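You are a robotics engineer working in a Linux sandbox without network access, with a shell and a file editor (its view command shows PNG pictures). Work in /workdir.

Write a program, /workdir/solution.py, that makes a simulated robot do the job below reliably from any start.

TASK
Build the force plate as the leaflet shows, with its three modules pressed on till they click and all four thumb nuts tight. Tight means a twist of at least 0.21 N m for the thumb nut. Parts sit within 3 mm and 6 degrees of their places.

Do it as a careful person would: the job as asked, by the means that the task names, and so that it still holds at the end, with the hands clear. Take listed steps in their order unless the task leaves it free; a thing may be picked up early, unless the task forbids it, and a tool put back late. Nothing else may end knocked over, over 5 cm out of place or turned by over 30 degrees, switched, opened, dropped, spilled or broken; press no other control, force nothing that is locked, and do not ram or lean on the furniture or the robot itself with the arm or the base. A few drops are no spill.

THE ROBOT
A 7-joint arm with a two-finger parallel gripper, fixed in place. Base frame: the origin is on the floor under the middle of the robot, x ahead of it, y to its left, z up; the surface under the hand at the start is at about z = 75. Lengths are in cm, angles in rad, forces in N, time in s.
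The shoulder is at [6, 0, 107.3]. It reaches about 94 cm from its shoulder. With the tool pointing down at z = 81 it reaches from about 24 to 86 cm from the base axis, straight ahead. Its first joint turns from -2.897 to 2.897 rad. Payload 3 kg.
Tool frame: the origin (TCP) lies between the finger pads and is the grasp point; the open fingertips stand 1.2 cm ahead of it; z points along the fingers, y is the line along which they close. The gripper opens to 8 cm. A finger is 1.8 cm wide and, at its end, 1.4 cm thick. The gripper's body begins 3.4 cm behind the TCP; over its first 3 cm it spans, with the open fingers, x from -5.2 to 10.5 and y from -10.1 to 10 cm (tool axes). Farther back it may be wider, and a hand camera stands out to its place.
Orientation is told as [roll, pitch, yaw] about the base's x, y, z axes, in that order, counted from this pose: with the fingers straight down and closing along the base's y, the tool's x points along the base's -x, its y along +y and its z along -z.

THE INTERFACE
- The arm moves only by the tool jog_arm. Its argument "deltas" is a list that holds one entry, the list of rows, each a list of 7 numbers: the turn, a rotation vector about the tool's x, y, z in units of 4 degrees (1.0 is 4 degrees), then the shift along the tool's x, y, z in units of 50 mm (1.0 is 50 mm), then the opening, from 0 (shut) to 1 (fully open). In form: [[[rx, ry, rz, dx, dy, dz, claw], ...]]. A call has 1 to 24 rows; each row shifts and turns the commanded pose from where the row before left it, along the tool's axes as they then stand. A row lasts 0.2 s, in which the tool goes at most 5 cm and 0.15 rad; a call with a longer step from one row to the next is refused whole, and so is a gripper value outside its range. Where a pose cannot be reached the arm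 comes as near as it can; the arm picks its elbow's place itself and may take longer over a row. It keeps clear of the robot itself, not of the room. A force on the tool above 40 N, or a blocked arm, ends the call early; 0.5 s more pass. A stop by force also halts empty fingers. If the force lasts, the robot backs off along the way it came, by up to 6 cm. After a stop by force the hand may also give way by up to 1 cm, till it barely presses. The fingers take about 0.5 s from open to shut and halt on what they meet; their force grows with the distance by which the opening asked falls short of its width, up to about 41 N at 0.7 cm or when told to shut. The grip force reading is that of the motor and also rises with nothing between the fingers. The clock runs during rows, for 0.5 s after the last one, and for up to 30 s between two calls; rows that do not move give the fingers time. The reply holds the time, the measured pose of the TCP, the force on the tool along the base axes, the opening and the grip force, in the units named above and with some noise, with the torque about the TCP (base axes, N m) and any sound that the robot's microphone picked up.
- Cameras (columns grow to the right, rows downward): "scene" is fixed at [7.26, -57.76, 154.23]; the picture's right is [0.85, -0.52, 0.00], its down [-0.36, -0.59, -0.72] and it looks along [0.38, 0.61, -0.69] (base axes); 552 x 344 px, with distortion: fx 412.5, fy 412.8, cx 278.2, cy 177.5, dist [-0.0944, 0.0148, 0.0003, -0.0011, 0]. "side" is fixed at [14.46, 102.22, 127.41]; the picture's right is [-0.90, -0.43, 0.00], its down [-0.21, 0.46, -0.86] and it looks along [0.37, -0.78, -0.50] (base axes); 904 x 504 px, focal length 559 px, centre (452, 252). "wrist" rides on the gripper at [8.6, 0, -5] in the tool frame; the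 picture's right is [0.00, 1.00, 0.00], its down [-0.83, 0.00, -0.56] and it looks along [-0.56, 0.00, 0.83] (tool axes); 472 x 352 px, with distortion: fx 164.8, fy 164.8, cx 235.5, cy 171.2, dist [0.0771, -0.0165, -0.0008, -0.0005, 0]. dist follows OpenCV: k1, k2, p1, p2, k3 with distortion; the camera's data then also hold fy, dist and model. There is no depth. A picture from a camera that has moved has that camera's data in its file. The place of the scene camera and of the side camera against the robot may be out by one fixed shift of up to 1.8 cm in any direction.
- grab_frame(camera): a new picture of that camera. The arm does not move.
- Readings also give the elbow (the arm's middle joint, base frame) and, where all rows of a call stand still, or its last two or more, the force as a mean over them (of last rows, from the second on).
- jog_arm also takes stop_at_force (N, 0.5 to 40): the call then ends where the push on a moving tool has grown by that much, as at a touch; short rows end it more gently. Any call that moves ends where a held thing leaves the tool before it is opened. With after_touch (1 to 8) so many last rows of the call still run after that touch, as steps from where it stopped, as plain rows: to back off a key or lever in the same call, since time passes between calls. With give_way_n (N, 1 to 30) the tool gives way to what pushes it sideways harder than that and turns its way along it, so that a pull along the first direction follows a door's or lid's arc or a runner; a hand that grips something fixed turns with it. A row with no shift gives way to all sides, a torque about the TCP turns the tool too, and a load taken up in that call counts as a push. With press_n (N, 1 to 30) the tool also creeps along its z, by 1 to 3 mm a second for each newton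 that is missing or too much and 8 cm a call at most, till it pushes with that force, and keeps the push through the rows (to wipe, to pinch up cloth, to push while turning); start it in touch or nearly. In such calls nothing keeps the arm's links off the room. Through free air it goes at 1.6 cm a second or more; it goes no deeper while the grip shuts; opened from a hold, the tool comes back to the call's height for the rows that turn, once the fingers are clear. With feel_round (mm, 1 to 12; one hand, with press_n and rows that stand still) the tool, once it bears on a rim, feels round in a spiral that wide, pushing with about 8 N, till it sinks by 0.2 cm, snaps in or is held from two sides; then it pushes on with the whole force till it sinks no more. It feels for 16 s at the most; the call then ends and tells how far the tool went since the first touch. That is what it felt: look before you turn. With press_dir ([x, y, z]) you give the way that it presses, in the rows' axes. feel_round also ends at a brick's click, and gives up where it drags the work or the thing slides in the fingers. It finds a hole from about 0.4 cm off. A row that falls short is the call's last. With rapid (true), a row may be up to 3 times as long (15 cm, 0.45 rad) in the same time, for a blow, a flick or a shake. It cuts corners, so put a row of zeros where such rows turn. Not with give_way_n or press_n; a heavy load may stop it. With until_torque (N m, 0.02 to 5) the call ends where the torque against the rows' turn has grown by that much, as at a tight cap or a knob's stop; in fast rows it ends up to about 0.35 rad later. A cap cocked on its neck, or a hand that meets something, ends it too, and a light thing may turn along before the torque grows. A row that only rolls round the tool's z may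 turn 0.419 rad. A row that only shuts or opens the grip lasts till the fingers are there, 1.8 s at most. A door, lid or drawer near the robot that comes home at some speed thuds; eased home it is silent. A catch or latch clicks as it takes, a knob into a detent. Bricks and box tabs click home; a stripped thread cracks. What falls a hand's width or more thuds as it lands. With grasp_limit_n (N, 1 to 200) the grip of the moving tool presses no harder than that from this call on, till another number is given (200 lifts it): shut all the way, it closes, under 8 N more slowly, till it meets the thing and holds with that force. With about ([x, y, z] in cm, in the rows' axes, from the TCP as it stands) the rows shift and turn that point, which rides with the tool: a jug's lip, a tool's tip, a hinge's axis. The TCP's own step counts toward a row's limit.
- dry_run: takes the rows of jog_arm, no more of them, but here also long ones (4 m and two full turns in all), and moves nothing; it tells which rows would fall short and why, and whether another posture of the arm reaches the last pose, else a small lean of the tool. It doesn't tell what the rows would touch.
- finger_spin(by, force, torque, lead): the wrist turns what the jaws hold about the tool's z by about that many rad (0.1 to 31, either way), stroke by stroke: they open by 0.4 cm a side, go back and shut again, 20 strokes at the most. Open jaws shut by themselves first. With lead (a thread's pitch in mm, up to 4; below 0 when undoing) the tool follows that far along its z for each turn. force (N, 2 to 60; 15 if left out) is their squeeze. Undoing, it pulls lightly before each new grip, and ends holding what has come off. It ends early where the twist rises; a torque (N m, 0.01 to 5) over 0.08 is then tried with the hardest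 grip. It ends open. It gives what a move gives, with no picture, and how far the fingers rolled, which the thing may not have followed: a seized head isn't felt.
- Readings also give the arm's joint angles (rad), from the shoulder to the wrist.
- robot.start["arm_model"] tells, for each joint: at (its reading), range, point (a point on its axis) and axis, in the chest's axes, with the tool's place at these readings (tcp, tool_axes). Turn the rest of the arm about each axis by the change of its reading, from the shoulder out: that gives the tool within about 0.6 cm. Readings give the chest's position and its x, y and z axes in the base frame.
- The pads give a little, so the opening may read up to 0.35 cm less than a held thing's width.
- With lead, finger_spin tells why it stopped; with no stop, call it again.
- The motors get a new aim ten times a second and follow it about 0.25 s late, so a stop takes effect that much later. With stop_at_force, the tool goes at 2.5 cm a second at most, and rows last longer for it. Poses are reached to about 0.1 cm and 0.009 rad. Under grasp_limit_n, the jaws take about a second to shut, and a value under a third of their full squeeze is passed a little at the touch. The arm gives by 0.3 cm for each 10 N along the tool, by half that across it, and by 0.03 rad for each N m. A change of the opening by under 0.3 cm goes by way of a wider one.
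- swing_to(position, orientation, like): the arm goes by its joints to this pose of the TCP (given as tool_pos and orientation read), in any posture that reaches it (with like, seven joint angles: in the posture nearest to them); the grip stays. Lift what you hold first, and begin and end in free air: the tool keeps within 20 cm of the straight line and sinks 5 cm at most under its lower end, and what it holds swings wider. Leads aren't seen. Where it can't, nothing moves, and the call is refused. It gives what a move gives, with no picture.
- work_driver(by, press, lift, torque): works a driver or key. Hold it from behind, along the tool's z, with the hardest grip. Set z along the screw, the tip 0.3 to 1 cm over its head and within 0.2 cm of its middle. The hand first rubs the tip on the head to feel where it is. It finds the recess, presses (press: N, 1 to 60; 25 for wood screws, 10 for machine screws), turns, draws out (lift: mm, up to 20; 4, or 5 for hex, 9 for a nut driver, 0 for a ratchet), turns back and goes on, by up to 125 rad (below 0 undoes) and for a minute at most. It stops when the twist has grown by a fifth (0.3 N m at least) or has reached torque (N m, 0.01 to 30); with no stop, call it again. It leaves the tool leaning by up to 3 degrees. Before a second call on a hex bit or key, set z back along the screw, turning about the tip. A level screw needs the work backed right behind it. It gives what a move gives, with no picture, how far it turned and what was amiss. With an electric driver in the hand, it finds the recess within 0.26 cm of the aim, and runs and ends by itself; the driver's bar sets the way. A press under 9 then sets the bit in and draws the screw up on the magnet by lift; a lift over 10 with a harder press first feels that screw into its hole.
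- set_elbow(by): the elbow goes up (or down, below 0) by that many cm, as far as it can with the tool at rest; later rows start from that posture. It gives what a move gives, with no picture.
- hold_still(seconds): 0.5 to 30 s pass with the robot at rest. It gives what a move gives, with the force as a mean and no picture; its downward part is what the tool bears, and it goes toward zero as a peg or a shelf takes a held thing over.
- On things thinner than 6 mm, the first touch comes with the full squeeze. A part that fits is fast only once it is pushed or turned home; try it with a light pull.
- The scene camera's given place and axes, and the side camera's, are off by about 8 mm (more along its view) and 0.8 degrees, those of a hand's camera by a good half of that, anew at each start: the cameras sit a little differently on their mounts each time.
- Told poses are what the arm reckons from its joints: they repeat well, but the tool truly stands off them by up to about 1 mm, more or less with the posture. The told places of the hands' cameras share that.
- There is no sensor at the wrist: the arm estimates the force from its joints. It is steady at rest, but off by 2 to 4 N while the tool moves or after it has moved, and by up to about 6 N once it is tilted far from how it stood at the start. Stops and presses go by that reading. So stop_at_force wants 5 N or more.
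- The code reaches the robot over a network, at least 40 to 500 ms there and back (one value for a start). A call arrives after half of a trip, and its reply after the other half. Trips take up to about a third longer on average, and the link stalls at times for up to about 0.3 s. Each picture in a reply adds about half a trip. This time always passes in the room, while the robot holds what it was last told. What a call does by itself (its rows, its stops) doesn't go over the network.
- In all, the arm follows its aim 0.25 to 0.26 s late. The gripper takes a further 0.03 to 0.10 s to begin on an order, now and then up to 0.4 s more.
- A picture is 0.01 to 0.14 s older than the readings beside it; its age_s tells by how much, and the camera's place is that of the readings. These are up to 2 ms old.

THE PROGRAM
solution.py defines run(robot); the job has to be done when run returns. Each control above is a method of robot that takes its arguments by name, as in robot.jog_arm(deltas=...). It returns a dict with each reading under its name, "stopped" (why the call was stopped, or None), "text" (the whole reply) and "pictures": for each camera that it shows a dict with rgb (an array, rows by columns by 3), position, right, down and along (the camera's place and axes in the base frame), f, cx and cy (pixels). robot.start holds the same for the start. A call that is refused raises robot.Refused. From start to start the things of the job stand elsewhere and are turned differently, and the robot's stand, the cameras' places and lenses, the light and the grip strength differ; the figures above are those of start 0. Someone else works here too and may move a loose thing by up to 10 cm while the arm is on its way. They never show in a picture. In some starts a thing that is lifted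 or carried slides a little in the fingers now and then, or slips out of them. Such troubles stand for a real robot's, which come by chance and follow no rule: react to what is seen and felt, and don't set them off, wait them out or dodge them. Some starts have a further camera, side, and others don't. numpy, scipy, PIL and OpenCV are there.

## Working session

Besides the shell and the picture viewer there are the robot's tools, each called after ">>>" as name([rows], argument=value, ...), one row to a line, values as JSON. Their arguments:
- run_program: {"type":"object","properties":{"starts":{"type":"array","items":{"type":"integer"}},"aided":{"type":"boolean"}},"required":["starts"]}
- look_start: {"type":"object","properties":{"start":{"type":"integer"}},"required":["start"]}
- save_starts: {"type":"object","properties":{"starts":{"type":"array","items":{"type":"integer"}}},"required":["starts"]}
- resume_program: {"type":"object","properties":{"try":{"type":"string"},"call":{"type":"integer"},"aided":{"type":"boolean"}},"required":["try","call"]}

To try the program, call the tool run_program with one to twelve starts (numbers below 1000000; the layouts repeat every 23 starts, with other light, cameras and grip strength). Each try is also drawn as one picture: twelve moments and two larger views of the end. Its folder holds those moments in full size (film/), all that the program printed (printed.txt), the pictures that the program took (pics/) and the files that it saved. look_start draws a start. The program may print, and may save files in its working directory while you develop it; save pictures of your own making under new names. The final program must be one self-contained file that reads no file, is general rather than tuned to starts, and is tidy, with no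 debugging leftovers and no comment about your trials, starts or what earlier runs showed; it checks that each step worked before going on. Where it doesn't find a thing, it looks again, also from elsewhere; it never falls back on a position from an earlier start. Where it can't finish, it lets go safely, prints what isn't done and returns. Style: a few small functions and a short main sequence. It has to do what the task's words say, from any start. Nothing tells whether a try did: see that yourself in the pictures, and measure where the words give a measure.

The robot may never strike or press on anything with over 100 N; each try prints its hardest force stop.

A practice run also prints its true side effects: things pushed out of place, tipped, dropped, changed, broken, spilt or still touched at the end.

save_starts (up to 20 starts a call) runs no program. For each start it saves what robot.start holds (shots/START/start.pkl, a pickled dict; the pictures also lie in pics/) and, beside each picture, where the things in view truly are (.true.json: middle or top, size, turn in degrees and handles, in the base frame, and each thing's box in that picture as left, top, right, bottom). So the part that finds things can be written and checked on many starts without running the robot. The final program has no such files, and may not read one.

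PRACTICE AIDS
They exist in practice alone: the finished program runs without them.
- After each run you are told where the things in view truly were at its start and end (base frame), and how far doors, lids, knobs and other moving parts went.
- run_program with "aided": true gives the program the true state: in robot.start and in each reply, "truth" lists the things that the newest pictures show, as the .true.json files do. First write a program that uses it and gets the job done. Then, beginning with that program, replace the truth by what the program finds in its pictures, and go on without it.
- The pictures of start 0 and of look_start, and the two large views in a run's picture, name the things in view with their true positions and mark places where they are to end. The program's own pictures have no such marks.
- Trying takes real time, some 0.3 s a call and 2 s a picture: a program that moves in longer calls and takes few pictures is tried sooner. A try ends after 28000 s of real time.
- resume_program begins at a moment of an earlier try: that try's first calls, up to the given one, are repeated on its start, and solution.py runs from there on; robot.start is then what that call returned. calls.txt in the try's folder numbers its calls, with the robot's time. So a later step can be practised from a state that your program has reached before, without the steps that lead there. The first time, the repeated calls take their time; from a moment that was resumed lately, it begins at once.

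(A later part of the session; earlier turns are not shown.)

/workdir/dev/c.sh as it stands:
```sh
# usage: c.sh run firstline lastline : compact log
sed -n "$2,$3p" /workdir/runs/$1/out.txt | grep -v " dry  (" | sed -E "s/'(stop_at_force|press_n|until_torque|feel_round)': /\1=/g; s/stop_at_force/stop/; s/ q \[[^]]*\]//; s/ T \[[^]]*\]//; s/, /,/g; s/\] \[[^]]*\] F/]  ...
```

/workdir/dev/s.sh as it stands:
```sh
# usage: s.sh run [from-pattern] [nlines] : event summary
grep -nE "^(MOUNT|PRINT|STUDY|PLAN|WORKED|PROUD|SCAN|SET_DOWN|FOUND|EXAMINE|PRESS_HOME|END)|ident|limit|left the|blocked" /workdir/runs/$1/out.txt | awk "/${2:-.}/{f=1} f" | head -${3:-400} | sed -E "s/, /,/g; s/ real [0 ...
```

>>> run_program(starts=[85,86,87,88,89,90,91,92,93,94,95,96])

```text
start 85: the program ran to its end; ended at 2196 s after 1354 calls; force stops 1, the hardest at 40 N; side effects: none; picture: runs/032_start85/film.png
truly, at the start (base frame, cm): force plate base middle [47.3, 35.9, 77.6], turned -3.0 degrees; load ring middle [45.5, 4.8, 76.1], turned -30.0 degrees; load ring middle [42.8, -3.3, 76.1], turned -154.0 degrees; load ring middle [54.0, -12.5, 76.1], turned -88.0 degrees; load ring middle [81.9, -5.4, 76.1], turned 75.0 degrees; deck plate middle [45.8, 76.2, 77.4], turned -159.0 degrees; fence peg middle [42.0, 14.2, 76.8], turned -19.0 degrees; fence peg middle [50.2, -2.6, 76.8], turned -154.0 degrees; fence peg middle [51.0, 8.1, 76.8], turned -83.0 degrees; fence peg middle [37.8, 21.7, 76.8], turned -148.0 degrees; vibration sensor middle [66.9, -15.0, 77.1], turned -17.0 degrees; vibration sensor middle [75.1, 2.0, 77.1], turned 153.0 degrees; backing board middle [39.4, 68.2, 75.6], turned -76.0 degrees; pine test piece middle [42.3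, 52.6, 77.2], turned 151.0 degrees; amplifier module middle [39.2, -22.2, 75.9], turned -104.0 degrees; battery module middle [32.3, 2.1, 76.5], turned -11.0 degrees
truly, at the end (base frame, cm): force plate base middle [47.2, 35.9, 77.6], turned -3.0 degrees; load ring middle [36.5, 34.4, 77.3], turned 12.0 degrees; load ring middle [37.1, 42.7, 77.3], turned -94.0 degrees; load ring middle [57.5, 33.1, 77.3], turned -46.0 degrees; load ring middle [58.1, 41.5, 77.3], turned 116.0 degrees; deck plate middle [47.3, 38.0, 80.0], turned 177.0 degrees; fence peg middle [51.2, 40.7, 79.5], turned 42.0 degrees; fence peg middle [50.7, 34.7, 79.5], turned 29.0 degrees; fence peg middle [43.6, 35.2, 79.5], turned -50.0 degrees; fence peg middle [44.0, 41.2, 79.5], turned -139.0 degrees; vibration sensor middle [57.8, 37.4, 79.9], turned 59.0 degrees; vibration sensor middle [36.9, 38.6, 79.9], turned 158.0 degrees; backing board middle [47.3, 38.1, 79.6], turned -4.0 degrees; pine test piece middle [47.4, 38.0, 82.4], turned 177.0 degrees; amplifier module middle [47.3, 37.9, 77.1], turned -3.0 degrees; battery module middle [42.6, 28.8, 77.7], turned -3.0 degrees
amplifier module: it was let go; trying again
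deck plate: it was let go; trying again
deck plate: the base is not where it was; trying again
deck plate: the base is not where it was; trying again
deck plate: the base is not where it was; trying again
deck plate: the base is not where it was; trying again
deck plate: the base is not where it was; trying again
deck plate: the base is not where it was; trying again
deck plate: the base is not where it was; trying again
thumb nut: it slipped out of the fingers; trying again
solution.py:1635: UserWarning: Gimbal lock detected. Setting third angle to zero since it is not possible to uniquely determine all angles.
  try: f(*a, **k)
vibration sensor: it slipped out of the fingers; trying again
fence peg: it was let go; trying again
fence peg: it was let go; trying again
fence peg: it slipped out of the fingers; trying again
fence peg: the arm was stopped on its way; trying again
The force plate is built.

start 86: the program ran to its end; ended at 1711 s after 1056 calls; force stops 0; side effects: none; picture: runs/032_start86/film.png
truly, at the start (base frame, cm): force plate base middle [47.3, 35.1, 77.6], turned -48.0 degrees; load ring middle [43.7, 13.2, 76.1], turned -19.0 degrees; load ring middle [62.0, -2.5, 76.1], turned 140.0 degrees; load ring middle [79.8, -6.9, 76.1], turned 173.0 degrees; load ring middle [91.6, 2.0, 76.1], turned -78.0 degrees; deck plate middle [15.3, 68.4, 77.7], turned -165.0 degrees; fence peg middle [67.6, 12.6, 76.8], turned -106.0 degrees; fence peg middle [62.9, 43.0, 76.8], turned 87.0 degrees; fence peg middle [55.6, 5.3, 76.8], turned 76.0 degrees; fence peg middle [46.0, 8.4, 76.8], turned -121.0 degrees; vibration sensor middle [68.2, 16.2, 75.9], turned -57.0 degrees; vibration sensor middle [78.0, 31.5, 77.1],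 turned 42.0 degrees; backing board middle [24.9, 49.3, 75.6], turned 35.0 degrees; pine test piece middle [29.9, 25.2, 77.2], turned 147.0 degrees; amplifier module middle [48.9, 3.5, 75.9], turned -159.0 degrees; battery module middle [61.0, 16.4, 76.5], turned -99.0 degrees
truly, at the end (base frame, cm): force plate base middle [47.2, 35.1, 77.6], turned -48.0 degrees; load ring middle [52.6, 25.9, 77.3], turned -7.0 degrees; load ring middle [44.9, 47.1, 77.3], turned -163.0 degrees; load ring middle [38.7, 41.5, 77.3], turned -130.0 degrees; load ring middle [58.9, 31.4, 77.3], turned -146.0 degrees; deck plate middle [48.7, 36.5, 80.0], turned 132.0 degrees; fence peg middle [44.0, 37.1, 79.5], turned -71.0 degrees; fence peg middle [53.4, 35.9, 79.5], turned 117.0 degrees; fence peg middle [48.9, 31.8, 79.5], turned 145.0 degrees; fence peg middle [48.6, 41.2, 79.5], turned -59.0 degrees; vibration sensor middle [55.7, 28.8, 79.9], turned -49.0 degrees; vibration sensor middle [41.6, 44.3, 79.9], turned 69.0 degrees; backing board middle [48.8, 36.6, 79.6], turned 133.0 degrees; pine test piece middle [48.8, 36.6, 82.4], turned 132.0 degrees; amplifier module middle [48.7, 36.5, 77.1], turned 132.0 degrees; battery module middle [39.0, 33.4, 77.8], turned -48.0 degrees
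load ring: it was let go; trying again
load ring: it was let go; trying again
vibration sensor: it was let go; trying again
vibration sensor: STRESS BALK; trying again
vibration sensor: STRESS BALK; trying again
fence peg: it does not sit well in the fingers; trying again
fence peg: it does not sit well in the fingers; trying again
battery module: it was let go; trying again
solution.py:1635: UserWarning: Gimbal lock detected. Setting third angle to zero since it is not possible to uniquely determine all angles.
  try: f(*a, **k)
The force plate is built.

start 87: the program ran to its end; ended at 1848 s after 1094 calls; force stops 1, the hardest at 40 N; side effects: none; picture: runs/032_start87/film.png
truly, at the start (base frame, cm): force plate base middle [40.4, 39.6, 77.6], turned -108.0 degrees; load ring middle [55.9, 16.4, 76.1], turned 88.0 degrees; load ring middle [90.2, 7.1, 76.1], turned -19.0 degrees; load ring middle [42.0, 10.8, 76.1], turned 99.0 degrees; load ring middle [80.1, 37.7, 76.1], turned -152.0 degrees; deck plate middle [13.9, 69.4, 77.8], turned 88.0 degrees; fence peg middle [65.6, 18.5, 76.8], turned -60.0 degrees; fence peg middle [58.9, 24.0, 76.8], turned -32.0 degrees; fence peg middle [72.4, 28.3, 76.8], turned 0.0 degrees; fence peg middle [55.1, 26.5, 76.8], turned -27.0 degrees; vibration sensor middle [81.4, 24.1, 77.1], turned 35.0 degrees; vibration sensor middle [71.2, -0.7, 77.1], turned -107.0 degrees; backing board middle [2.2, 62.4, 75.6], turned -119.0 degrees; pine test piece middle [11.6, 45.1, 77.2], turned -31.0 degrees; amplifier module middle [51.2, 10.1, 75.9], turned 120.0 degrees; battery module middle [58.4, 4.0, 76.5], turned -112.0 degrees
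truly, at the end (base frame, cm): force plate base middle [40.3, 39.6, 77.6], turned -108.0 degrees; load ring middle [49.4, 47.6, 77.3], turned 100.0 degrees; load ring middle [35.0, 30.3, 77.3], turned -22.0 degrees; load ring middle [41.4, 50.3, 77.3], turned 142.0 degrees; load ring middle [43.0, 27.7, 77.3], turned 168.0 degrees; deck plate middle [42.1, 38.9, 80.0], turned 72.0 degrees; fence peg middle [38.1, 36.5, 79.5], turned -36.0 degrees; fence peg middle [43.9, 34.6, 79.5], turned -19.0 degrees; fence peg middle [40.3, 43.3, 79.5], turned 40.0 degrees; fence peg middle [46.2, 41.4, 79.5], turned -49.0 degrees; vibration sensor middle [45.4, 48.9, 79.9], turned 107.0 degrees; vibration sensor middle [38.9, 28.9, 79.9], turned -85.0 degrees; backing board middle [42.1, 39.0, 79.6], turned -109.0 degrees; pine test piece middle [42.0, 38.9, 82.4], turned -108.0 degrees; amplifier module middle [42.2, 39.0, 77.1], turned 72.0 degrees; battery module middle [34.6, 45.9, 77.7], turned 72.0 degrees
load ring: it was let go; trying again
deck plate: it was let go; trying again
vibration sensor: it was let go; trying again
vibration sensor: STRESS BALK; trying again
vibration sensor: STRESS BALK; trying again
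fence peg: it was let go; trying again
solution.py:1635: UserWarning: Gimbal lock detected. Setting third angle to zero since it is not possible to uniquely determine all angles.
  try: f(*a, **k)
battery module: it was let go; trying again
battery module: STRESS BALK; trying again
battery module: STRESS BALK; trying again
The force plate is built.

start 88: the program ran to its end; ended at 1983 s after 1107 calls; force stops 0; side effects: none; picture: runs/032_start88/film.png
truly, at the start (base frame, cm): force plate base middle [46.0, 38.9, 77.6], turned -45.0 degrees; load ring middle [37.6, 18.0, 76.1], turned 0.0 degrees; load ring middle [54.0, 14.7, 76.1], turned 131.0 degrees; load ring middle [58.6, 23.0, 76.1], turned -9.0 degrees; load ring middle [66.9, -6.9, 76.1], turned 89.0 degrees; deck plate middle [26.6, 74.1, 78.0], turned 51.0 degrees; fence peg middle [53.8, 6.0, 76.8], turned -57.0 degrees; fence peg middle [81.9, 25.5, 76.8], turned 14.0 degrees; fence peg middle [79.3, 10.2, 76.8], turned 128.0 degrees; fence peg middle [79.3, 35.4, 76.8], turned 101.0 degrees; vibration sensor middle [72.2, 12.1, 77.1], turned -98.0 degrees; vibration sensor middle [72.9, -0.2, 77.1], turned 1.0 degrees; backing board middle [8.5, 61.6, 75.6], turned -103.0 degrees; pine test piece middle [22.1, 41.0, 77.2], turned 133.0 degrees; amplifier module middle [62.4, 2.9, 75.9], turned 94.0 degrees; battery module middle [68.5, 17.9, 76.5], turned 22.0 degrees
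truly, at the end (base frame, cm): force plate base middle [45.9, 38.8, 77.6], turned -45.0 degrees; load ring middle [57.7, 35.7, 77.3], turned -11.0 degrees; load ring middle [37.0, 44.7, 77.3], turned 173.0 degrees; load ring middle [42.9, 50.6, 77.3], turned 15.0 degrees; load ring middle [51.8, 29.7, 77.3], turned 134.0 degrees; deck plate middle [47.3, 40.2, 80.0], turned -45.0 degrees; fence peg middle [47.7, 35.5, 79.5], turned 163.0 degrees; fence peg middle [52.1, 39.8, 79.5], turned 14.0 degrees; fence peg middle [42.7, 40.6, 79.5], turned 102.0 degrees; vibration sensor middle [54.8, 32.8, 79.9], turned -28.0 degrees; vibration sensor middle [39.9, 47.6, 79.9], turned 138.0 degrees; backing board middle [47.3, 40.2, 79.6], turned -45.0 degrees; pine test piece middle [47.4, 40.2, 82.4], turned 135.0 degrees; amplifier module middle [47.4, 40.2, 77.1], turned 134.0 degrees; battery module middle [37.8, 36.6, 77.8], turned -46.0 degrees; radio module middle [43.6, 30.6, 77.5], turned -45.0 degrees
amplifier module: it was let go; trying again
load ring: it slipped out of the fingers; trying again
load ring: it was let go; trying again
load ring: it was let go; trying again
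thumb nut: the arm has come to the end of its reach; trying again
vibration sensor: it was let go; trying again
vibration sensor: something is in the way of the fingers; trying again
vibration sensor: something is in the way of the fingers; trying again
vibration sensor: it slipped out of the fingers; trying again
battery module: it was let go; trying again
The force plate is built.

start 89: the program ran to its end; ended at 2291 s after 1415 calls; force stops 0; side effects: none; picture: runs/032_start89/film.png
truly, at the start (base frame, cm): force plate base middle [38.9, 46.0, 77.6], turned -45.0 degrees; load ring middle [56.3, 51.1, 76.1], turned -101.0 degrees; load ring middle [48.1, 60.5, 76.1], turned 38.0 degrees; load ring middle [79.7, 16.4, 76.1], turned 74.0 degrees; load ring middle [52.5, 14.0, 76.1], turned 8.0 degrees; deck plate middle [16.1, 70.4, 77.9], turned 48.0 degrees; fence peg middle [54.4, 34.2, 76.8], turned -100.0 degrees; fence peg middle [52.0, 22.8, 76.8], turned 102.0 degrees; fence peg middle [46.2, 17.6, 76.8], turned -73.0 degrees; fence peg middle [65.0, 2.1, 76.8], turned 80.0 degrees; vibration sensor middle [70.8, 17.9, 77.1], turned 142.0 degrees; vibration sensor middle [65.8, 24.3, 77.1], turned 175.0 degrees; backing board middle [16.3, 67.5, 75.6], turned 114.0 degrees; pine test piece middle [27.4, 35.2, 77.2], turned -72.0 degrees; amplifier module middle [60.1, 20.0, 75.9], turned 75.0 degrees; battery module middle [41.8, 24.1, 76.5], turned -39.0 degrees
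truly, at the end (base frame, cm): force plate base middle [38.9, 46.0, 77.6], turned -45.0 degrees; load ring middle [44.8, 37.0, 77.3], turned -88.0 degrees; load ring middle [30.0, 51.8, 77.3], turned 73.0 degrees; load ring middle [35.9, 57.7, 77.3], turned 130.0 degrees; load ring middle [50.6, 42.9, 77.3], turned -165.0 degrees; deck plate middle [40.3, 47.4, 80.0], turned -45.0 degrees; fence peg middle [35.7, 47.8, 79.5], turned -98.0 degrees; fence peg middle [40.8, 42.7, 79.5], turned 145.0 degrees; fence peg middle [45.0, 47.0, 79.5], turned -57.0 degrees; fence peg middle [40.0, 52.2, 79.5], turned 164.0 degrees; vibration sensor middle [47.8, 40.0, 79.9], turned 80.0 degrees; vibration sensor middle [33.0, 54.9, 79.9], turned -80.0 degrees; backing board middle [40.4, 47.5, 79.6], turned 135.0 degrees; pine test piece middle [40.5, 47.4, 82.4], turned -45.0 degrees; amplifier module middle [40.3, 47.4, 77.1], turned 135.0 degrees; battery module middle [30.8, 43.8, 77.8], turned -45.0 degrees
load ring: it was let go; trying again
load ring: STRESS BALK; trying again
load ring: STRESS BALK; trying again
load ring: it was let go; trying again
load ring: it slipped out of the fingers; trying again
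thumb nut: it slipped out of the fingers; trying again
solution.py:1635: UserWarning: Gimbal lock detected. Setting third angle to zero since it is not possible to uniquely determine all angles.
  try: f(*a, **k)
thumb nut: it slipped out of the fingers; trying again
fence peg: it would not go in; trying again
backing board: it was let go; trying again
backing board: STRESS BALK; trying again
backing board: STRESS BALK; trying again
radio module: it was let go; trying again
The force plate is built.

start 90: the program ran to its end; ended at 2084 s after 1114 calls; force stops 0; side effects: none; picture: runs/032_start90/film.png
truly, at the start (base frame, cm): force plate base middle [34.5, 52.9, 77.6], turned -51.0 degrees; load ring middle [33.4, 29.8, 76.1], turned 82.0 degrees; load ring middle [39.7, 17.2, 76.1], turned -177.0 degrees; load ring middle [55.5, 34.0, 76.1], turned 3.0 degrees; load ring middle [55.9, 14.6, 76.1], turned -63.0 degrees; deck plate middle [11.9, 73.7, 77.5], turned 31.0 degrees; fence peg middle [61.1, 45.3, 76.8], turned -36.0 degrees; fence peg middle [77.2, 35.6, 76.8], turned 152.0 degrees; fence peg middle [81.2, 31.8, 76.8], turned 24.0 degrees; fence peg middle [47.3, 40.5, 76.8], turned 144.0 degrees; vibration sensor middle [60.6, 8.4, 77.1], turned -103.0 degrees; vibration sensor middle [50.3, 9.4, 77.1], turned 94.0 degrees; backing board middle [10.6, 64.2, 75.6], turned 165.0 degrees; pine test piece middle [25.5, 36.6, 77.2], turned 101.0 degrees; amplifier module middle [62.3, 25.2, 75.9], turned -33.0 degrees; battery module middle [47.4, 23.5, 76.5], turned 120.0 degrees
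truly, at the end (base frame, cm): force plate base middle [34.4, 52.9, 77.6], turned -51.0 degrees; load ring middle [26.0, 59.6, 77.3], turned 91.0 degrees; load ring middle [39.3, 43.4, 77.3], turned -153.0 degrees; load ring middle [32.5, 64.9, 77.3], turned 42.0 degrees; load ring middle [45.8, 48.7, 77.3], turned -66.0 degrees; deck plate middle [35.9, 54.1, 80.0], turned -50.0 degrees; fence peg middle [36.0, 58.8, 79.5], turned 32.0 degrees; fence peg middle [31.3, 54.9, 79.5], turned 69.0 degrees; fence peg middle [40.6, 53.2, 79.5], turned -116.0 degrees; fence peg middle [35.9, 49.4, 79.5], turned 130.0 degrees; vibration sensor middle [29.2, 62.2, 79.9], turned 13.0 degrees; vibration sensor middle [42.7, 46.0, 79.9], turned -152.0 degrees; backing board middle [35.9, 54.1, 79.6], turned 130.0 degrees; pine test piece middle [36.1, 54.1, 82.4], turned 130.0 degrees; amplifier module middle [35.9, 54.1, 77.1], turned -51.0 degrees; battery module middle [26.0, 51.5, 77.8], turned 129.0 degrees
load ring: it slipped out of the fingers; trying again
thumb nut: it was let go; trying again
fence peg: it was let go; trying again
solution.py:1635: UserWarning: Gimbal lock detected. Setting third angle to zero since it is not possible to uniquely determine all angles.
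  try: f(*a, **k)
fence peg: STRESS BALK; trying again
fence peg: STRESS BALK; trying again
fence peg: it was let go; trying again
fence peg: STRESS BALK; trying again
fence peg: STRESS BALK; trying again
battery module: it was let go; trying again
The force plate is built.

start 91: the program ran to its end; ended at 1446 s after 926 calls; force stops 0; side effects: none; picture: runs/032_start91/film.png
truly, at the start (base frame, cm): force plate base middle [37.2, 44.4, 77.6], turned -42.0 degrees; load ring middle [63.4, 49.6, 76.1], turned -59.0 degrees; load ring middle [25.1, 33.3, 76.1], turned 74.0 degrees; load ring middle [75.1, 6.3, 76.1], turned -137.0 degrees; load ring middle [52.2, 8.2, 76.1], turned -116.0 degrees; deck plate middle [21.2, 69.2, 77.1], turned 44.0 degrees; fence peg middle [46.5, 27.8, 76.8], turned 30.0 degrees; fence peg middle [68.9, 42.4, 76.8], turned -147.0 degrees; fence peg middle [45.3, 57.9, 76.8], turned -155.0 degrees; fence peg middle [71.5, 16.8, 76.8], turned 116.0 degrees; vibration sensor middle [70.6, 9.4, 77.1], turned -114.0 degrees; vibration sensor middle [73.6, 12.9, 77.1], turned 76.0 degrees; backing board middle [0.8, 76.8, 75.6], turned -41.0 degrees; pine test piece middle [9.5, 52.2, 77.2], turned 118.0 degrees; amplifier module middle [20.1, 53.5, 75.9], turned -35.0 degrees; battery module middle [67.9, 4.9, 76.5], turned 166.0 degrees
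truly, at the end (base frame, cm): force plate base middle [37.2, 44.4, 77.6], turned -42.0 degrees; load ring middle [49.2, 41.9, 77.3], turned 11.0 degrees; load ring middle [33.6, 56.0, 77.3], turned 77.0 degrees; load ring middle [43.5, 35.7, 77.3], turned -30.0 degrees; load ring middle [28.0, 49.8, 77.3], turned -67.0 degrees; deck plate middle [38.7, 45.9, 80.0], turned -42.0 degrees; fence peg middle [38.1, 50.6, 79.5], turned 67.0 degrees; fence peg middle [34.0, 46.0, 79.5], turned -113.0 degrees; fence peg middle [39.3, 41.2, 79.5], turned -106.0 degrees; fence peg middle [43.4, 45.8, 79.5], turned 163.0 degrees; vibration sensor middle [30.9, 53.0, 79.9], turned 13.0 degrees; vibration sensor middle [46.5, 38.9, 79.9], turned -57.0 degrees; backing board middle [38.7, 46.0, 79.6], turned -42.0 degrees; pine test piece middle [38.6, 45.8, 82.4], turned 137.0 degrees; amplifier module middle [38.6, 45.9, 77.1], turned 138.0 degrees; battery module middle [29.2, 41.8, 77.8], turned 138.0 degrees
amplifier module: it was let go; trying again
load ring: it was let go; trying again
deck plate: it was let go; trying again
deck plate: the base is not where it was; trying again
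vibration sensor: it was let go; trying again
fence peg: it was let go; trying again
solution.py:1635: UserWarning: Gimbal lock detected. Setting third angle to zero since it is not possible to uniquely determine all angles.
  try: f(*a, **k)
radio module: it was let go; trying again
The force plate is built.

start 92: the program ran to its end; ended at 3433 s after 1677 calls; force stops 0; side effects: none; picture: runs/032_start92/film.png
truly, at the start (base frame, cm): force plate base middle [55.0, 15.0, 77.6], turned -90.0 degrees; load ring middle [38.4, 26.0, 76.1], turned 18.0 degrees; load ring middle [80.0, -16.0, 76.1], turned -154.0 degrees; load ring middle [52.9, -25.6, 76.1], turned 19.0 degrees; load ring middle [46.0, -3.2, 76.1], turned 159.0 degrees; deck plate middle [62.2, 59.4, 77.6], turned -171.0 degrees; fence peg middle [69.3, -32.6, 76.8], turned -155.0 degrees; fence peg middle [57.4, -15.1, 76.8], turned -173.0 degrees; fence peg middle [68.7, 26.2, 76.8], turned 63.0 degrees; fence peg middle [70.1, 2.8, 76.8], turned 33.0 degrees; vibration sensor middle [73.3, -19.3, 77.1], turned -149.0 degrees; vibration sensor middle [77.9, -25.0, 77.1], turned -26.0 degrees; backing board middle [42.0, 60.8, 75.6], turned -57.0 degrees; pine test piece middle [47.5, 39.2, 77.2], turned -48.0 degrees; amplifier module middle [37.6, -1.6, 75.9], turned 19.0 degrees; battery module middle [37.7, 6.6, 76.5], turned 21.0 degrees
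truly, at the end (base frame, cm): force plate base middle [55.0, 15.0, 77.6], turned -90.0 degrees; load ring middle [52.8, 25.5, 77.3], turned 14.0 degrees; load ring middle [52.7, 4.5, 77.3], turned -106.0 degrees; load ring middle [61.2, 4.6, 77.3], turned 38.0 degrees; load ring middle [61.2, 25.5, 77.3], turned -172.0 degrees; deck plate middle [57.0, 15.0, 80.0], turned 90.0 degrees; fence peg middle [54.0, 18.5, 79.5], turned -94.0 degrees; fence peg middle [54.0, 11.3, 79.5], turned -86.0 degrees; fence peg middle [78.7, 28.9, 75.7], turned -2.0 degrees; fence peg middle [60.1, 11.4, 79.5], turned -104.0 degrees; vibration sensor middle [57.1, 4.5, 79.9], turned -152.0 degrees; vibration sensor middle [57.0, 25.5, 79.9], turned 79.0 degrees; backing board middle [57.2, 15.0, 79.6], turned -91.0 degrees; pine test piece middle [57.1, 14.9, 82.4], turned -90.0 degrees; amplifier module middle [57.0, 15.0, 77.1], turned -91.0 degrees; battery module middle [47.6, 19.2, 77.7], turned -90.0 degrees
load ring: it was let go; trying again
deck plate: it was let go; trying again
thumb nut: it was let go; trying again
thumb nut: it was let go; trying again
vibration sensor: it was let go; trying again
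vibration sensor: it slipped out of the fingers; trying again
fence peg: it is out of reach; trying again
solution.py:1635: UserWarning: Gimbal lock detected. Setting third angle to zero since it is not possible to uniquely determine all angles.
  try: f(*a, **k)
fence peg: it is out of reach; trying again
fence peg: it is out of reach; trying again
fence peg: it is out of reach; trying again
fence peg: it is out of reach; trying again
fence peg: it is out of reach; trying again
fence peg: it is out of reach; trying again
fence peg: it is out of reach; trying again
fence peg: it is out of reach; trying again
fence peg: it is out of reach; trying again
fence peg: it is out of reach; trying again
fence peg: it is out of reach; trying again
fence peg: it is out of reach; trying again
fence peg: it is out of reach; trying again
FAILED 13 fence peg the fence peg could not be put in place
fence peg: it was let go; trying again
fence peg: something is in the way of the fingers; trying again
fence peg: it is not seen where it was; trying again
fence peg: something is in the way of the fingers; trying again
fence peg: something is in the way of the fingers; trying again
battery module: it slipped out of the fingers; trying again
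battery module: it was let go; trying again
The force plate is built.

start 93: the program ran to its end; ended at 2178 s after 1277 calls; force stops 0; side effects: none; picture: runs/032_start93/film.png
truly, at the start (base frame, cm): force plate base middle [42.1, 46.2, 77.6], turned -46.0 degrees; load ring middle [64.8, 3.3, 76.1], turned 105.0 degrees; load ring middle [60.3, 12.4, 76.1], turned -44.0 degrees; load ring middle [45.7, 14.3, 76.1], turned 130.0 degrees; load ring middle [65.1, 21.6, 76.1], turned -12.0 degrees; deck plate middle [19.2, 74.3, 78.2], turned -175.0 degrees; fence peg middle [57.9, 50.8, 76.8], turned -136.0 degrees; fence peg middle [83.8, 27.6, 76.8], turned 111.0 degrees; fence peg middle [76.3, 36.7, 76.8], turned -76.0 degrees; fence peg middle [88.5, 16.6, 76.8], turned -151.0 degrees; vibration sensor middle [68.0, 9.2, 77.1], turned -141.0 degrees; vibration sensor middle [61.5, 40.7, 77.1], turned 16.0 degrees; backing board middle [10.8, 53.4, 75.6], turned 162.0 degrees; pine test piece middle [28.5, 37.6, 77.2], turned 149.0 degrees; amplifier module middle [56.6, 23.6, 75.9], turned -176.0 degrees; battery module middle [42.0, 20.4, 76.5], turned -72.0 degrees
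truly, at the end (base frame, cm): force plate base middle [42.1, 46.2, 77.6], turned -46.0 degrees; load ring middle [39.3, 58.0, 77.3], turned 164.0 degrees; load ring middle [47.9, 37.1, 77.3], turned -21.0 degrees; load ring middle [53.8, 43.0, 77.3], turned 112.0 degrees; load ring middle [33.2, 52.1, 77.3], turned 32.0 degrees; deck plate middle [43.5, 47.6, 80.0], turned 134.0 degrees; fence peg middle [43.2, 52.3, 79.5], turned 81.0 degrees; fence peg middle [48.3, 47.3, 79.5], turned -150.0 degrees; fence peg middle [43.9, 42.9, 79.5], turned 175.0 degrees; fence peg middle [38.9, 48.1, 79.5], turned -118.0 degrees; vibration sensor middle [36.2, 55.2, 79.9], turned -22.0 degrees; vibration sensor middle [50.9, 40.2, 79.9], turned -92.0 degrees; backing board middle [43.6, 47.8, 79.6], turned 135.0 degrees; pine test piece middle [43.7, 47.6, 82.4], turned 134.0 degrees; amplifier module middle [43.6, 47.6, 77.1], turned -46.0 degrees; battery module middle [33.9, 44.0, 77.7], turned -45.0 degrees
load ring: it was let go; trying again
load ring: STRESS BALK; trying again
load ring: STRESS BALK; trying again
thumb nut: it was let go; trying again
thumb nut: STRESS BALK; trying again
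thumb nut: STRESS BALK; trying again
thumb nut: it was let go; trying again
thumb nut: something is in the way of the fingers; trying again
solution.py:1635: UserWarning: Gimbal lock detected. Setting third angle to zero since it is not possible to uniquely determine all angles.
  try: f(*a, **k)
fence peg: it was let go; trying again
fence peg: it was let go; trying again
The force plate is built.

start 94: the program ran to its end; ended at 1952 s after 1145 calls; force stops 0; side effects: none; picture: runs/032_start94/film.png
truly, at the start (base frame, cm): force plate base middle [37.3, 39.5, 77.6], turned 137.0 degrees; load ring middle [79.6, 27.7, 76.1], turned -172.0 degrees; load ring middle [63.6, 37.5, 76.1], turned -127.0 degrees; load ring middle [83.4, 35.6, 76.1], turned -152.0 degrees; load ring middle [62.7, -10.3, 76.1], turned -63.0 degrees; deck plate middle [20.0, 76.7, 77.6], turned 164.0 degrees; fence peg middle [70.9, 6.2, 76.8], turned -54.0 degrees; fence peg middle [48.5, 24.6, 76.8], turned -2.0 degrees; fence peg middle [48.4, 18.8, 76.8], turned -173.0 degrees; fence peg middle [45.6, 22.0, 76.8], turned 12.0 degrees; vibration sensor middle [54.7, 25.8, 77.1], turned 24.0 degrees; vibration sensor middle [60.6, 12.5, 77.1], turned 5.0 degrees; backing board middle [5.7, 72.4, 75.6], turned 39.0 degrees; pine test piece middle [12.7, 47.5, 77.2], turned -7.0 degrees; amplifier module middle [57.7, 43.6, 75.9], turned -11.0 degrees; battery module middle [61.4, 5.3, 76.5], turned 71.0 degrees
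truly, at the end (base frame, cm): force plate base middle [37.1, 39.5, 77.6], turned 137.0 degrees; load ring middle [46.3, 34.0, 77.3], turned -80.0 degrees; load ring middle [40.7, 27.9, 77.3], turned -125.0 degrees; load ring middle [25.3, 42.2, 77.3], turned -83.0 degrees; load ring middle [31.0, 48.3, 77.3], turned -1.0 degrees; deck plate middle [35.8, 38.0, 80.0], turned 137.0 degrees; fence peg middle [31.2, 38.3, 79.5], turned 5.0 degrees; fence peg middle [40.5, 37.7, 79.5], turned 16.0 degrees; fence peg middle [36.4, 33.4, 79.5], turned -141.0 degrees; fence peg middle [35.3, 42.7, 79.5], turned 45.0 degrees; vibration sensor middle [28.2, 45.3, 79.9], turned 131.0 degrees; vibration sensor middle [43.5, 30.8, 79.9], turned -52.0 degrees; backing board middle [35.8, 38.1, 79.6], turned -43.0 degrees; pine test piece middle [35.9, 38.0, 82.4], turned -44.0 degrees; amplifier module middle [35.8, 38.1, 77.1], turned -43.0 degrees; battery module middle [45.2, 42.1, 77.7], turned -42.0 degrees
load ring: it was let go; trying again
deck plate: it was let go; trying again
thumb nut: it was let go; trying again
thumb nut: it was let go; trying again
radio module: it was let go; trying again
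radio module: STRESS BALK; trying again
radio module: STRESS BALK; trying again
radio module: it would not go in; trying again
radio module: it would not go in; trying again
The force plate is built.

start 95: the program ran to its end; ended at 2226 s after 1225 calls; force stops 0; side effects: none; picture: runs/032_start95/film.png
truly, at the start (base frame, cm): force plate base middle [48.5, 43.7, 77.6], turned -38.0 degrees; load ring middle [40.9, 25.3, 76.1], turned 77.0 degrees; load ring middle [46.4, 19.8, 76.1], turned -138.0 degrees; load ring middle [85.8, 34.9, 76.1], turned -107.0 degrees; load ring middle [72.3, 7.4, 76.1], turned 154.0 degrees; deck plate middle [23.9, 71.9, 78.0], turned -111.0 degrees; fence peg middle [67.5, 22.3, 76.8], turned -131.0 degrees; fence peg middle [31.8, 27.2, 76.8], turned 57.0 degrees; fence peg middle [65.0, 47.2, 76.8], turned 143.0 degrees; fence peg middle [71.3, 15.1, 76.8], turned 155.0 degrees; vibration sensor middle [56.8, 4.8, 77.1], turned -136.0 degrees; vibration sensor middle [62.7, 31.0, 77.1], turned 97.0 degrees; backing board middle [21.7, 52.5, 75.6], turned 143.0 degrees; pine test piece middle [9.9, 48.7, 77.2], turned -30.0 degrees; amplifier module middle [61.4, 23.8, 75.9], turned -72.0 degrees; battery module middle [78.1, 0.4, 76.5], turned 25.0 degrees
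truly, at the end (base frame, cm): force plate base middle [48.5, 43.7, 77.6], turned -38.0 degrees; load ring middle [38.8, 48.5, 77.3], turned 99.0 degrees; load ring middle [55.4, 35.5, 77.3], turned -126.0 degrees; load ring middle [44.0, 55.0, 77.3], turned 34.0 degrees; load ring middle [60.6, 42.2, 77.3], turned 165.0 degrees; deck plate middle [49.8, 45.3, 80.0], turned 142.0 degrees; fence peg middle [48.9, 49.9, 79.5], turned -74.0 degrees; fence peg middle [54.4, 45.4, 79.5], turned -52.0 degrees; fence peg middle [45.1, 45.1, 79.5], turned -173.0 degrees; fence peg middle [50.7, 40.6, 79.5], turned 145.0 degrees; vibration sensor middle [41.5, 51.8, 79.9], turned 130.0 degrees; vibration sensor middle [58.0, 38.8, 79.9], turned 8.0 degrees; backing board middle [49.8, 45.3, 79.6], turned 142.0 degrees; pine test piece middle [49.8, 45.3, 82.4], turned -39.0 degrees; amplifier module middle [49.7, 45.3, 77.1], turned -38.0 degrees; battery module middle [40.6, 40.5, 77.7], turned -39.0 degrees
load ring: it was let go; trying again
solution.py:1635: UserWarning: Gimbal lock detected. Setting third angle to zero since it is not possible to uniquely determine all angles.
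  try: f(*a, **k)
load ring: it was let go; trying again
thumb nut: it was let go; trying again
vibration sensor: it was let go; trying again
vibration sensor: it was let go; trying again
fence peg: it was let go; trying again
battery module: it was let go; trying again
The force plate is built.

start 96: the program ran to its end; ended at 2574 s after 1526 calls; force stops 0; side effects: none; picture: runs/032_start96/film.png
truly, at the start (base frame, cm): force plate base middle [33.6, 51.7, 77.6], turned -45.0 degrees; load ring middle [18.2, 47.1, 76.1], turned -9.0 degrees; load ring middle [25.0, 36.2, 76.1], turned 64.0 degrees; load ring middle [58.2, 15.0, 76.1], turned 104.0 degrees; load ring middle [54.1, 8.2, 76.1], turned -66.0 degrees; deck plate middle [-5.2, 76.1, 76.6], turned 53.0 degrees; fence peg middle [31.9, 25.8, 76.8], turned 106.0 degrees; fence peg middle [62.5, 45.5, 76.8], turned -45.0 degrees; fence peg middle [51.5, 55.0, 76.8], turned -157.0 degrees; fence peg middle [65.7, 25.0, 76.8], turned -46.0 degrees; vibration sensor middle [39.5, 18.9, 77.1], turned -63.0 degrees; vibration sensor middle [56.8, 35.3, 75.9], turned 126.0 degrees; backing board middle [2.7, 62.2, 75.6], turned -145.0 degrees; pine test piece middle [14.4, 60.2, 77.2], turned 53.0 degrees; amplifier module middle [52.8, 25.2, 75.9], turned -18.0 degrees; battery module middle [69.8, 45.1, 76.5], turned -81.0 degrees
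truly, at the end (base frame, cm): force plate base middle [33.5, 51.6, 77.6], turned -45.0 degrees; load ring middle [24.5, 57.6, 77.3], turned 15.0 degrees; load ring middle [39.4, 42.6, 77.3], turned 39.0 degrees; load ring middle [45.3, 48.6, 77.3], turned 137.0 degrees; load ring middle [30.5, 63.5, 77.3], turned 0.0 degrees; deck plate middle [35.0, 53.0, 80.0], turned -45.0 degrees; fence peg middle [34.6, 57.7, 79.5], turned 136.0 degrees; fence peg middle [39.7, 52.5, 79.5], turned 89.0 degrees; fence peg middle [35.4, 48.3, 79.5], turned -109.0 degrees; fence peg middle [30.3, 53.5, 79.5], turned -116.0 degrees; vibration sensor middle [27.6, 60.4, 79.9], turned 42.0 degrees; vibration sensor middle [42.4, 45.5, 79.9], turned 131.0 degrees; backing board middle [35.0, 53.1, 79.6], turned 134.0 degrees; pine test piece middle [35.1, 53.0, 82.4], turned 134.0 degrees; amplifier module middle [35.0, 53.1, 77.1], turned -45.0 degrees; battery module middle [25.3, 49.4, 77.7], turned -45.0 degrees
amplifier module: it was let go; trying again
load ring: it was let go; trying again
deck plate: it was let go; trying again
deck plate: STRESS BALK; trying again
deck plate: STRESS BALK; trying again
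thumb nut: it was let go; trying again
thumb nut: it was let go; trying again
thumb nut: it was let go; trying again
thumb nut: STRESS BALK; trying again
thumb nut: STRESS BALK; trying again
vibration sensor: it was let go; trying again
fence peg: it was let go; trying again
solution.py:1635: UserWarning: Gimbal lock detected. Setting third angle to zero since it is not possible to uniquely determine all angles.
  try: f(*a, **k)
fence peg: it was let go; trying again
fence peg: STRESS BALK; trying again
fence peg: STRESS BALK; trying again
backing board: it was let go; trying again
backing board: STRESS BALK; trying again
backing board: STRESS BALK; trying again
The force plate is built.
```

```bash
cd /workdir; grep -n "limit\|blocked\|above 40" runs/032_start8[57]/out.txt | cut -c1-330; bash dev/s.sh 032_start92 "MOUNT 13" 40; cat dev/lg.py
```

```text
runs/032_start85/out.txt:1464: #1067 22  1755.0 [91.77, -4.54, 88.79] [0.003, 0.501, 2.761] F [-1.9, -0.7, 0.3] T [0.09, -0.42, 0.17] g 8.01 0.1 q [-0.5, 1.1, 0.3, 0.6, -2.9] stopped in row 22: the force on the tool passed its limit at 40 N (the readings are from after the stop)  (2.6s)
runs/032_start87/out.txt:1526: #1088 1  1841.5 [31.94, 37.91, 80.06] [0.0, 0.0, 0.477] F [-1.9, 0.1, 1.4] T [-0.14, -0.1, -0.31] g 0.0 0.0 q [-0.4, 2.5, 0.4, 0.3, 0.2] stopped in row 1: the force on the tool passed its limit at 40 N (the readings are from after the stop)  (2.1s)
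1064:MOUNT 13 fence peg t 1586.8 call 791
1065:EXAMINE fence peg [69.7 25.9 75.7]
1069: ident [(0.62,[78.8,28.3,75.7]),(0.13,[63.6,9.1,76.9]),(0.05,[73.0,7.1,75.7])]
1073: ident [(0.55,[78.8,28.2,75.7]),(0.22,[64.7,23.0,79.7])]
1074:FOUND fence peg [78.87,30.68,75.69] [-173.5,90.0,94.2]
1076:PLAN NONE fence peg
1077:PRINT fence peg: it is out of reach; trying again
1082:EXAMINE fence peg [76.9 31.6 75. ]
1086: ident [(0.52,[78.7,28.3,75.7]),(0.11,[69.9,40.5,75.7])]
1090: ident [(0.49,[78.7,28.3,75.7]),(0.12,[64.7,22.6,79.7])]
1104:STUDY fence peg 5 score 0.66 [78.86,30.77,75.75] [92.4,90.0,0.0] low 0.07
1105:FOUND fence peg [78.86,30.77,75.75] [92.4,90.0,0.0]
1107:PLAN NONE fence peg
1108:PRINT fence peg: it is out of reach; trying again
1113:EXAMINE fence peg [76.2 26.1 75. ]
1117: ident [(0.65,[78.8,28.3,75.7])]
1121: ident [(0.57,[78.7,28.3,75.7]),(0.12,[64.6,22.9,79.7])]
1135:STUDY fence peg 5 score 0.66 [78.83,30.75,75.69] [90.9,90.0,0.0] low 0.01
1136:FOUND fence peg [78.83,30.75,75.69] [90.9,90.0,0.0]
1142:EXAMINE fence peg [76.1 26.1 75. ]
1146: ident [(0.61,[78.7,28.3,75.7])]
1150: ident [(0.58,[78.7,28.2,75.7])]
1164:STUDY fence peg 5 score 0.69 [78.82,30.75,75.69] [91.2,90.0,0.0] low 0.00
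1165:FOUND fence peg [78.82,30.75,75.69] [91.2,90.0,0.0]
1167:PLAN NONE fence peg
1168:PRINT fence peg: it is out of reach; trying again
1173:EXAMINE fence peg [76.2 26.1 75. ]
1177: ident [(0.63,[78.8,28.3,75.7]),(0.22,[73.3,7.7,77.5])]
1181: ident [(0.54,[78.8,28.3,75.7]),(0.14,[64.6,23.2,79.7])]
1195:STUDY fence peg 5 score 0.67 [78.88,30.76,75.72] [92.4,90.0,0.0] low 0.03
1196:FOUND fence peg [78.88,30.76,75.72] [92.4,90.0,0.0]
1198:PLAN NONE fence peg
1199:PRINT fence peg: it is out of reach; trying again
1204:EXAMINE fence peg [76.2 26. 75. ]
1208: ident [(0.62,[78.8,28.3,75.7])]
1212: ident [(0.63,[78.7,28.3,75.7]),(0.15,[64.9,22.3,79.7])]
1226:STUDY fence peg 5 score 0.68 [78.82,30.75,75.68] [90.8,90.0,0.0] low -0.00
1227:FOUND fence peg [78.82,30.75,75.68] [90.8,90.0,0.0]
1233:EXAMINE fence peg [76.2 26.1 75. ]
1237: ident [(0.59,[78.8,28.3,75.7])]
import pickle,glob,sys,re,time
from sol import *
from vis0 import sheet
KINDS={k.name:k for k,_,_ in STEPS}
PAL={'table':(90,90,90),'steel':(0,255,255),'white':(255,255,255),'grey':(130,130,200),'blue':(0,0,255),'green':(0,200,0),'wood':(200,170,110),'brown':(110,40,20),'yellow':(255,255,0),'orange':(255,120,0),'black':(255,0,255)}
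class Log:
    def __init__(s,run):
        s.run=run;s.rec=[];f=open(f'/workdir/runs/{run}/log.pkl','rb')
        while True:
            try:s.rec.append(pickle.load(f))
            except Exception:break
        s.pics=[r for r in s.rec if r[0]=='pic'];sv=s.of('survey');_,s.corr,s.tone,s.base,s.leaflet=sv[0] if sv else (0,np.eye(4),None,0,0)
    def of(s,k): return [r for r in s.rec if r[0]==k]
    def view(s,i):
        _,gap,p,tr,tag=s.pics[i];v=View(dict(p,rgb=cv2.imdecode(p['png'],1)),gap,s.corr,s.tone)
        if s.tone is not None: v.over_base=(abs(apply(inv(s.base),v.ground(...,TABLE+1)))<BASE.size/2+1.2).all(2)
        return v
    def bench(s):
        b=Bench.__new__(Bench);b.base=s.base;b.built=[];b.leaflet=s.leaflet;b.fallen=set();b.tried=[];b.detour=8;b.bare,b.top=s.of('plan')[-1][4:6];return b
def runs(n): return sorted((p.split('/')[-1] for p in glob.glob(f'/workdir/runs/{n}_start*')),key=lambda r:int(r.split('start')[1]))
def crop(v,items,size=150,pad=10,text='',mask=None,others=(),dots=True):
    uv=np.vstack([v.pixels(apply(T,p.corners)) for k,T in items[:1] for p in k.shape]).clip(0,v.size);c=(uv.min(0)+uv.max(0))/2;h=np.ptp(uv,axis=0).max()/2+pad;sc=size/2/h
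    M=np.array([[-sc,0,size/2+sc*c[0]],[0,-sc,size/2+sc*c[1]]]);src=255*(v.rgb/255)**.75 if mask is None else np.dstack([np.float32(mask)*255]*3)
    im=np.uint8(cv2.warpAffine(src,M,(size,size),flags=cv2.INTER_CUBIC).clip(0,255))
    for k,T in items if dots else ():
        e=find_edges(v,k.shape,T,others,2);ok=(abs(misses(v,T,e))<1)&(e[3]>0)
        for u,o in zip(v.pixels(apply(T,e[0]))@M[:,:2].T+M[:,2],ok): cv2.circle(im,tuple(int(a) for a in u.round()),0 if size<200 else 1,(0,255,0) if o else (255,0,255),-1)
    cv2.putText(im,text,(1,10),0,.38,(255,0,0));return im
def bench_at(L,i):
    b=L.bench();n=-1
    for r in L.rec:
        if r[0]=='pic':
            n+=1
            if n>i:break
        elif r[0]=='state': b.built=STEPS[:r[2]];b.base=r[3]
        elif r[0]=='plan': b.bare,b.top=r[4:6]
        elif r[0]=='scan': b.top,b.bare=r[1:3]
    b.detour=DETOUR;b.tried=[];return b
```

```bash
cd /workdir; bash dev/c.sh 032_start92 1135 1143; echo; sed -n 1440,1470p runs/032_start85/out.txt | cut -c1-220 | grep -v " dry  ("; echo; bash dev/c.sh 032_start87 1505 1535
```

```text
STUDY fence peg 5 score 0.66 [78.83,30.75,75.69] [90.9,90.0,0.0] low 0.01
FOUND fence peg [78.83,30.75,75.69] [90.9,90.0,0.0]
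SHOVE 13 fence peg t 1675.0 real 1888 call 841
PUT_BACK 13 t 1675.0 real 1894 call 841
 #842 1 [76.19,26.07,86.93] F [-0.4,-0.6,-0.2] g 8.02 0.1 
 #843 3 [76.13,26.06,91.92] F [-1.1,-0.4,-0.2] g 8.02 0.1 
 #844 1 [76.13,26.1,91.93] F [-0.3,0.4,0.3] g 8.02 0.0 
EXAMINE fence peg [76.1 26.1 75. ] real 1899

 #1052 5  1734.1 [39.57, 35.71, 88.92] [0.0, 0.522, 1.747] F [0.7, -0.5, 2.7] T [0.11, -0.06, 0.04] g 8.01 0.1 q [0.4, 2.1, -0.5, 1.1, -0.5]   (1.0s)
 #1053 PIC 187 (0.9s)
  ident [(0.71, [43.1, 17.5, 75.7]), (0.28, [51.4, 31.4, 76.9])]
 #1055 6  1736.8 [43.74, 21.35, 88.3] [0.0, 0.518, 1.395] F [-0.8, -0.2, 3.3] T [0.18, -0.31, 0.25] g 8.01 0.1 q [0.2, 2.3, -0.4, 1.1, -0.4]   (1.1s)
 #1056 PIC 188 (0.9s)
  ident [(0.7, [43.1, 17.6, 75.7]), (0.49, [39.7, 30.7, 79.7]), (0.15, [52.1, 29.9, 78.7])]
 #1058 6  1739.6 [38.98, 34.61, 88.93] [0.003, 0.524, 1.744] F [1.0, -1.8, 1.1] T [0.25, 0.02, 0.11] g 8.01 0.1 q [0.4, 2.2, -0.5, 1.1, -0.5]   (1.1s)
 #1059 PIC 189 (0.8s)
  ident [(0.69, [43.1, 17.5, 75.7]), (0.31, [50.7, 31.6, 76.9])]
FOUND fence peg None
EXAMINE fence peg [ 26.8 -16.2  75.7] real 2061
 #1061 19  1745.1 [30.54, -14.93, 88.33] [-0.007, 0.523, 0.347] F [-0.4, -2.1, 4.0] T [0.23, -0.34, -0.12] g 8.01 0.2 q [-0.3, 2.8, -0.5, 1.0, -0.4]   (2.3s)
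 #1062 PIC 190 (0.8s)
  ident [(0.13, [26.7, -20.8, 76.2]), (0.0, [26.7, -18.5, 76.2])]
 #1064 15  1749.3 [28.59, -19.11, 91.93] [0.002, 0.004, 2.1] F [0.8, 0.2, 1.6] T [0.04, -0.11, 0.01] g 8.01 0.0 q [-0.8, 3.0, -0.7, 0.8, -2.3]   (1.7s)
 #1065 PIC 191 (0.8s)
  ident [(0.03, [34.9, -30.1, 76.2])]
FOUND fence peg None
EXAMINE fence peg [97.3 -4.3 75.7] real 2070
 #1067 22  1755.0 [91.77, -4.54, 88.79] [0.003, 0.501, 2.761] F [-1.9, -0.7, 0.3] T [0.09, -0.42, 0.17] g 8.01 0.1 q [-0.5, 1.1, 0.3, 0.6, -2.9] stopped in row 22: the force on the tool passed its limit at 40 N (the read
PRINT fence peg: the arm was stopped on its way; trying again
PUT_BACK 15  t 1755.0 real 2073 call 1067
 #1068 1  1755.8 [91.8, -4.5, 88.79] [-0.004, 0.503, 2.759] F [-2.5, 0.2, 0.1] T [-0.05, -0.37, 0.12] g 8.01 0.0 q [-0.5, 1.1, 0.4, 0.6, -2.9]   (0.5s)
 #1069 3  1757.0 [91.74, -4.6, 93.87] [-0.003, 0.499, 2.757] F [-1.6, 0.7, -2.1] T [-0.13, -0.52, 0.06] g 8.01 0.0 q [-0.5, 1.1, 0.3, 0.7, -2.9]   (0.7s)
 #1070 1  1757.8 [91.75, -4.61, 93.86] [-0.003, 0.501, 2.757] F [-1.0, 0.8, -1.4] T [-0.16, -0.44, 0.06] g 8.01 0.1 q [-0.5, 1.1, 0.3, 0.7, -2.9]   (0.5s)
EXAMINE fence peg [91.8 -4.6 75. ] real 2074

HOST base [0.82] [-0.04,0.03,-0.01,0.01,0.01,0.1]
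 #1074 3 [31.88,37.94,79.34] F [-1.2,0.2,-0.6] g 3.35 35.7 
 #1075 4 {stop=7} [31.91,37.97,78.91] F [-1.1,0.9,1.4] g 3.35 36.1 @ 4: FORCE 
 short 0.70
 #1076 4 {press_n=9} [31.96,38.01,78.87] F [-1.6,-0.2,8.6] g 3.35 35.5 
 #1077 1 [31.96,38.0,78.9] F [-1.7,0.3,1.8] g 3.35 35.8 
 #1078 4 {press_n=10,feel_round=4} [32.17,37.83,78.35] F [-1.4,1.9,0.7] g 3.35 36.2 @ 4: SANK {'went': [0.18,-0.13,-0.51]} 
 #1079 4 {press_n=24} [32.15,37.88,78.11] F [-5.3,-4.0,22.8] g 3.35 36.0 
 #1080 1 [32.15,37.87,78.12] F [-2.1,0.8,3.8] g 3.35 36.4 
WORKED radio module -0.10 [-0.25,0.01,0.09,0.18,0.01,-0.01]
 #1081 1 [32.15,37.87,78.12] F [-1.9,1.3,-0.1] g 4.26 0.1 
 #1082 3 [32.13,37.83,82.91] F [-1.8,2.0,-0.3] g 4.26 0.0 
P205 
HOST base [0.82] [0.01,0.0,-0.02,0.0,-0.0,-0.1]
PROUD radio module 0.05 [0.87,0.89]
PRESS_HOME 19 radio module t 1834.0 real 2134 call 1083
 #1085 10 [32.07,37.85,81.9] F [-2.2,0.8,-0.2] g 0.0 25.0 
 #1086 4 {stop=7} [32.05,37.89,80.32] F [-2.0,0.7,1.4] g 0.0 25.4 @ 4: FORCE {'heard': 'snap'} 
 short 0.32
 #1087 4 {press_n=28} [31.87,37.96,80.06] F [-12.0,-5.1,27.5] g 0.0 25.8 
 #1088 1 [31.94,37.91,80.06] F [-1.9,0.1,1.4] g 0.0 0.0 @ 1: the force on the tool passed its limit at 40 N (the readings are from after the stop) 
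 #1089 3 [31.93,37.85,85.06] F [-1.1,0.1,0.8] g 0.0 0.1 
 #1090 1 [31.96,37.86,85.05] F [-1.1,0.5,0.3] g 7.99 0.1 
P206 
HOST base [0.8] [0.0,-0.0,-0.01,0.0,-0.0,0.08]
PROUD radio module -0.12 [0.83,0.78]
PRINT The force plate is built.
PUT_BACK 20 t 1844.3 real 2145 call 1091
 #1092 1 [31.96,37.86,85.05] F [-1.0,0.6,0.2] g 7.99 0.2 
 #1093 3 [31.99,37.87,90.01] F [-1.9,0.7,-0.6] g 7.99 0.1 
```

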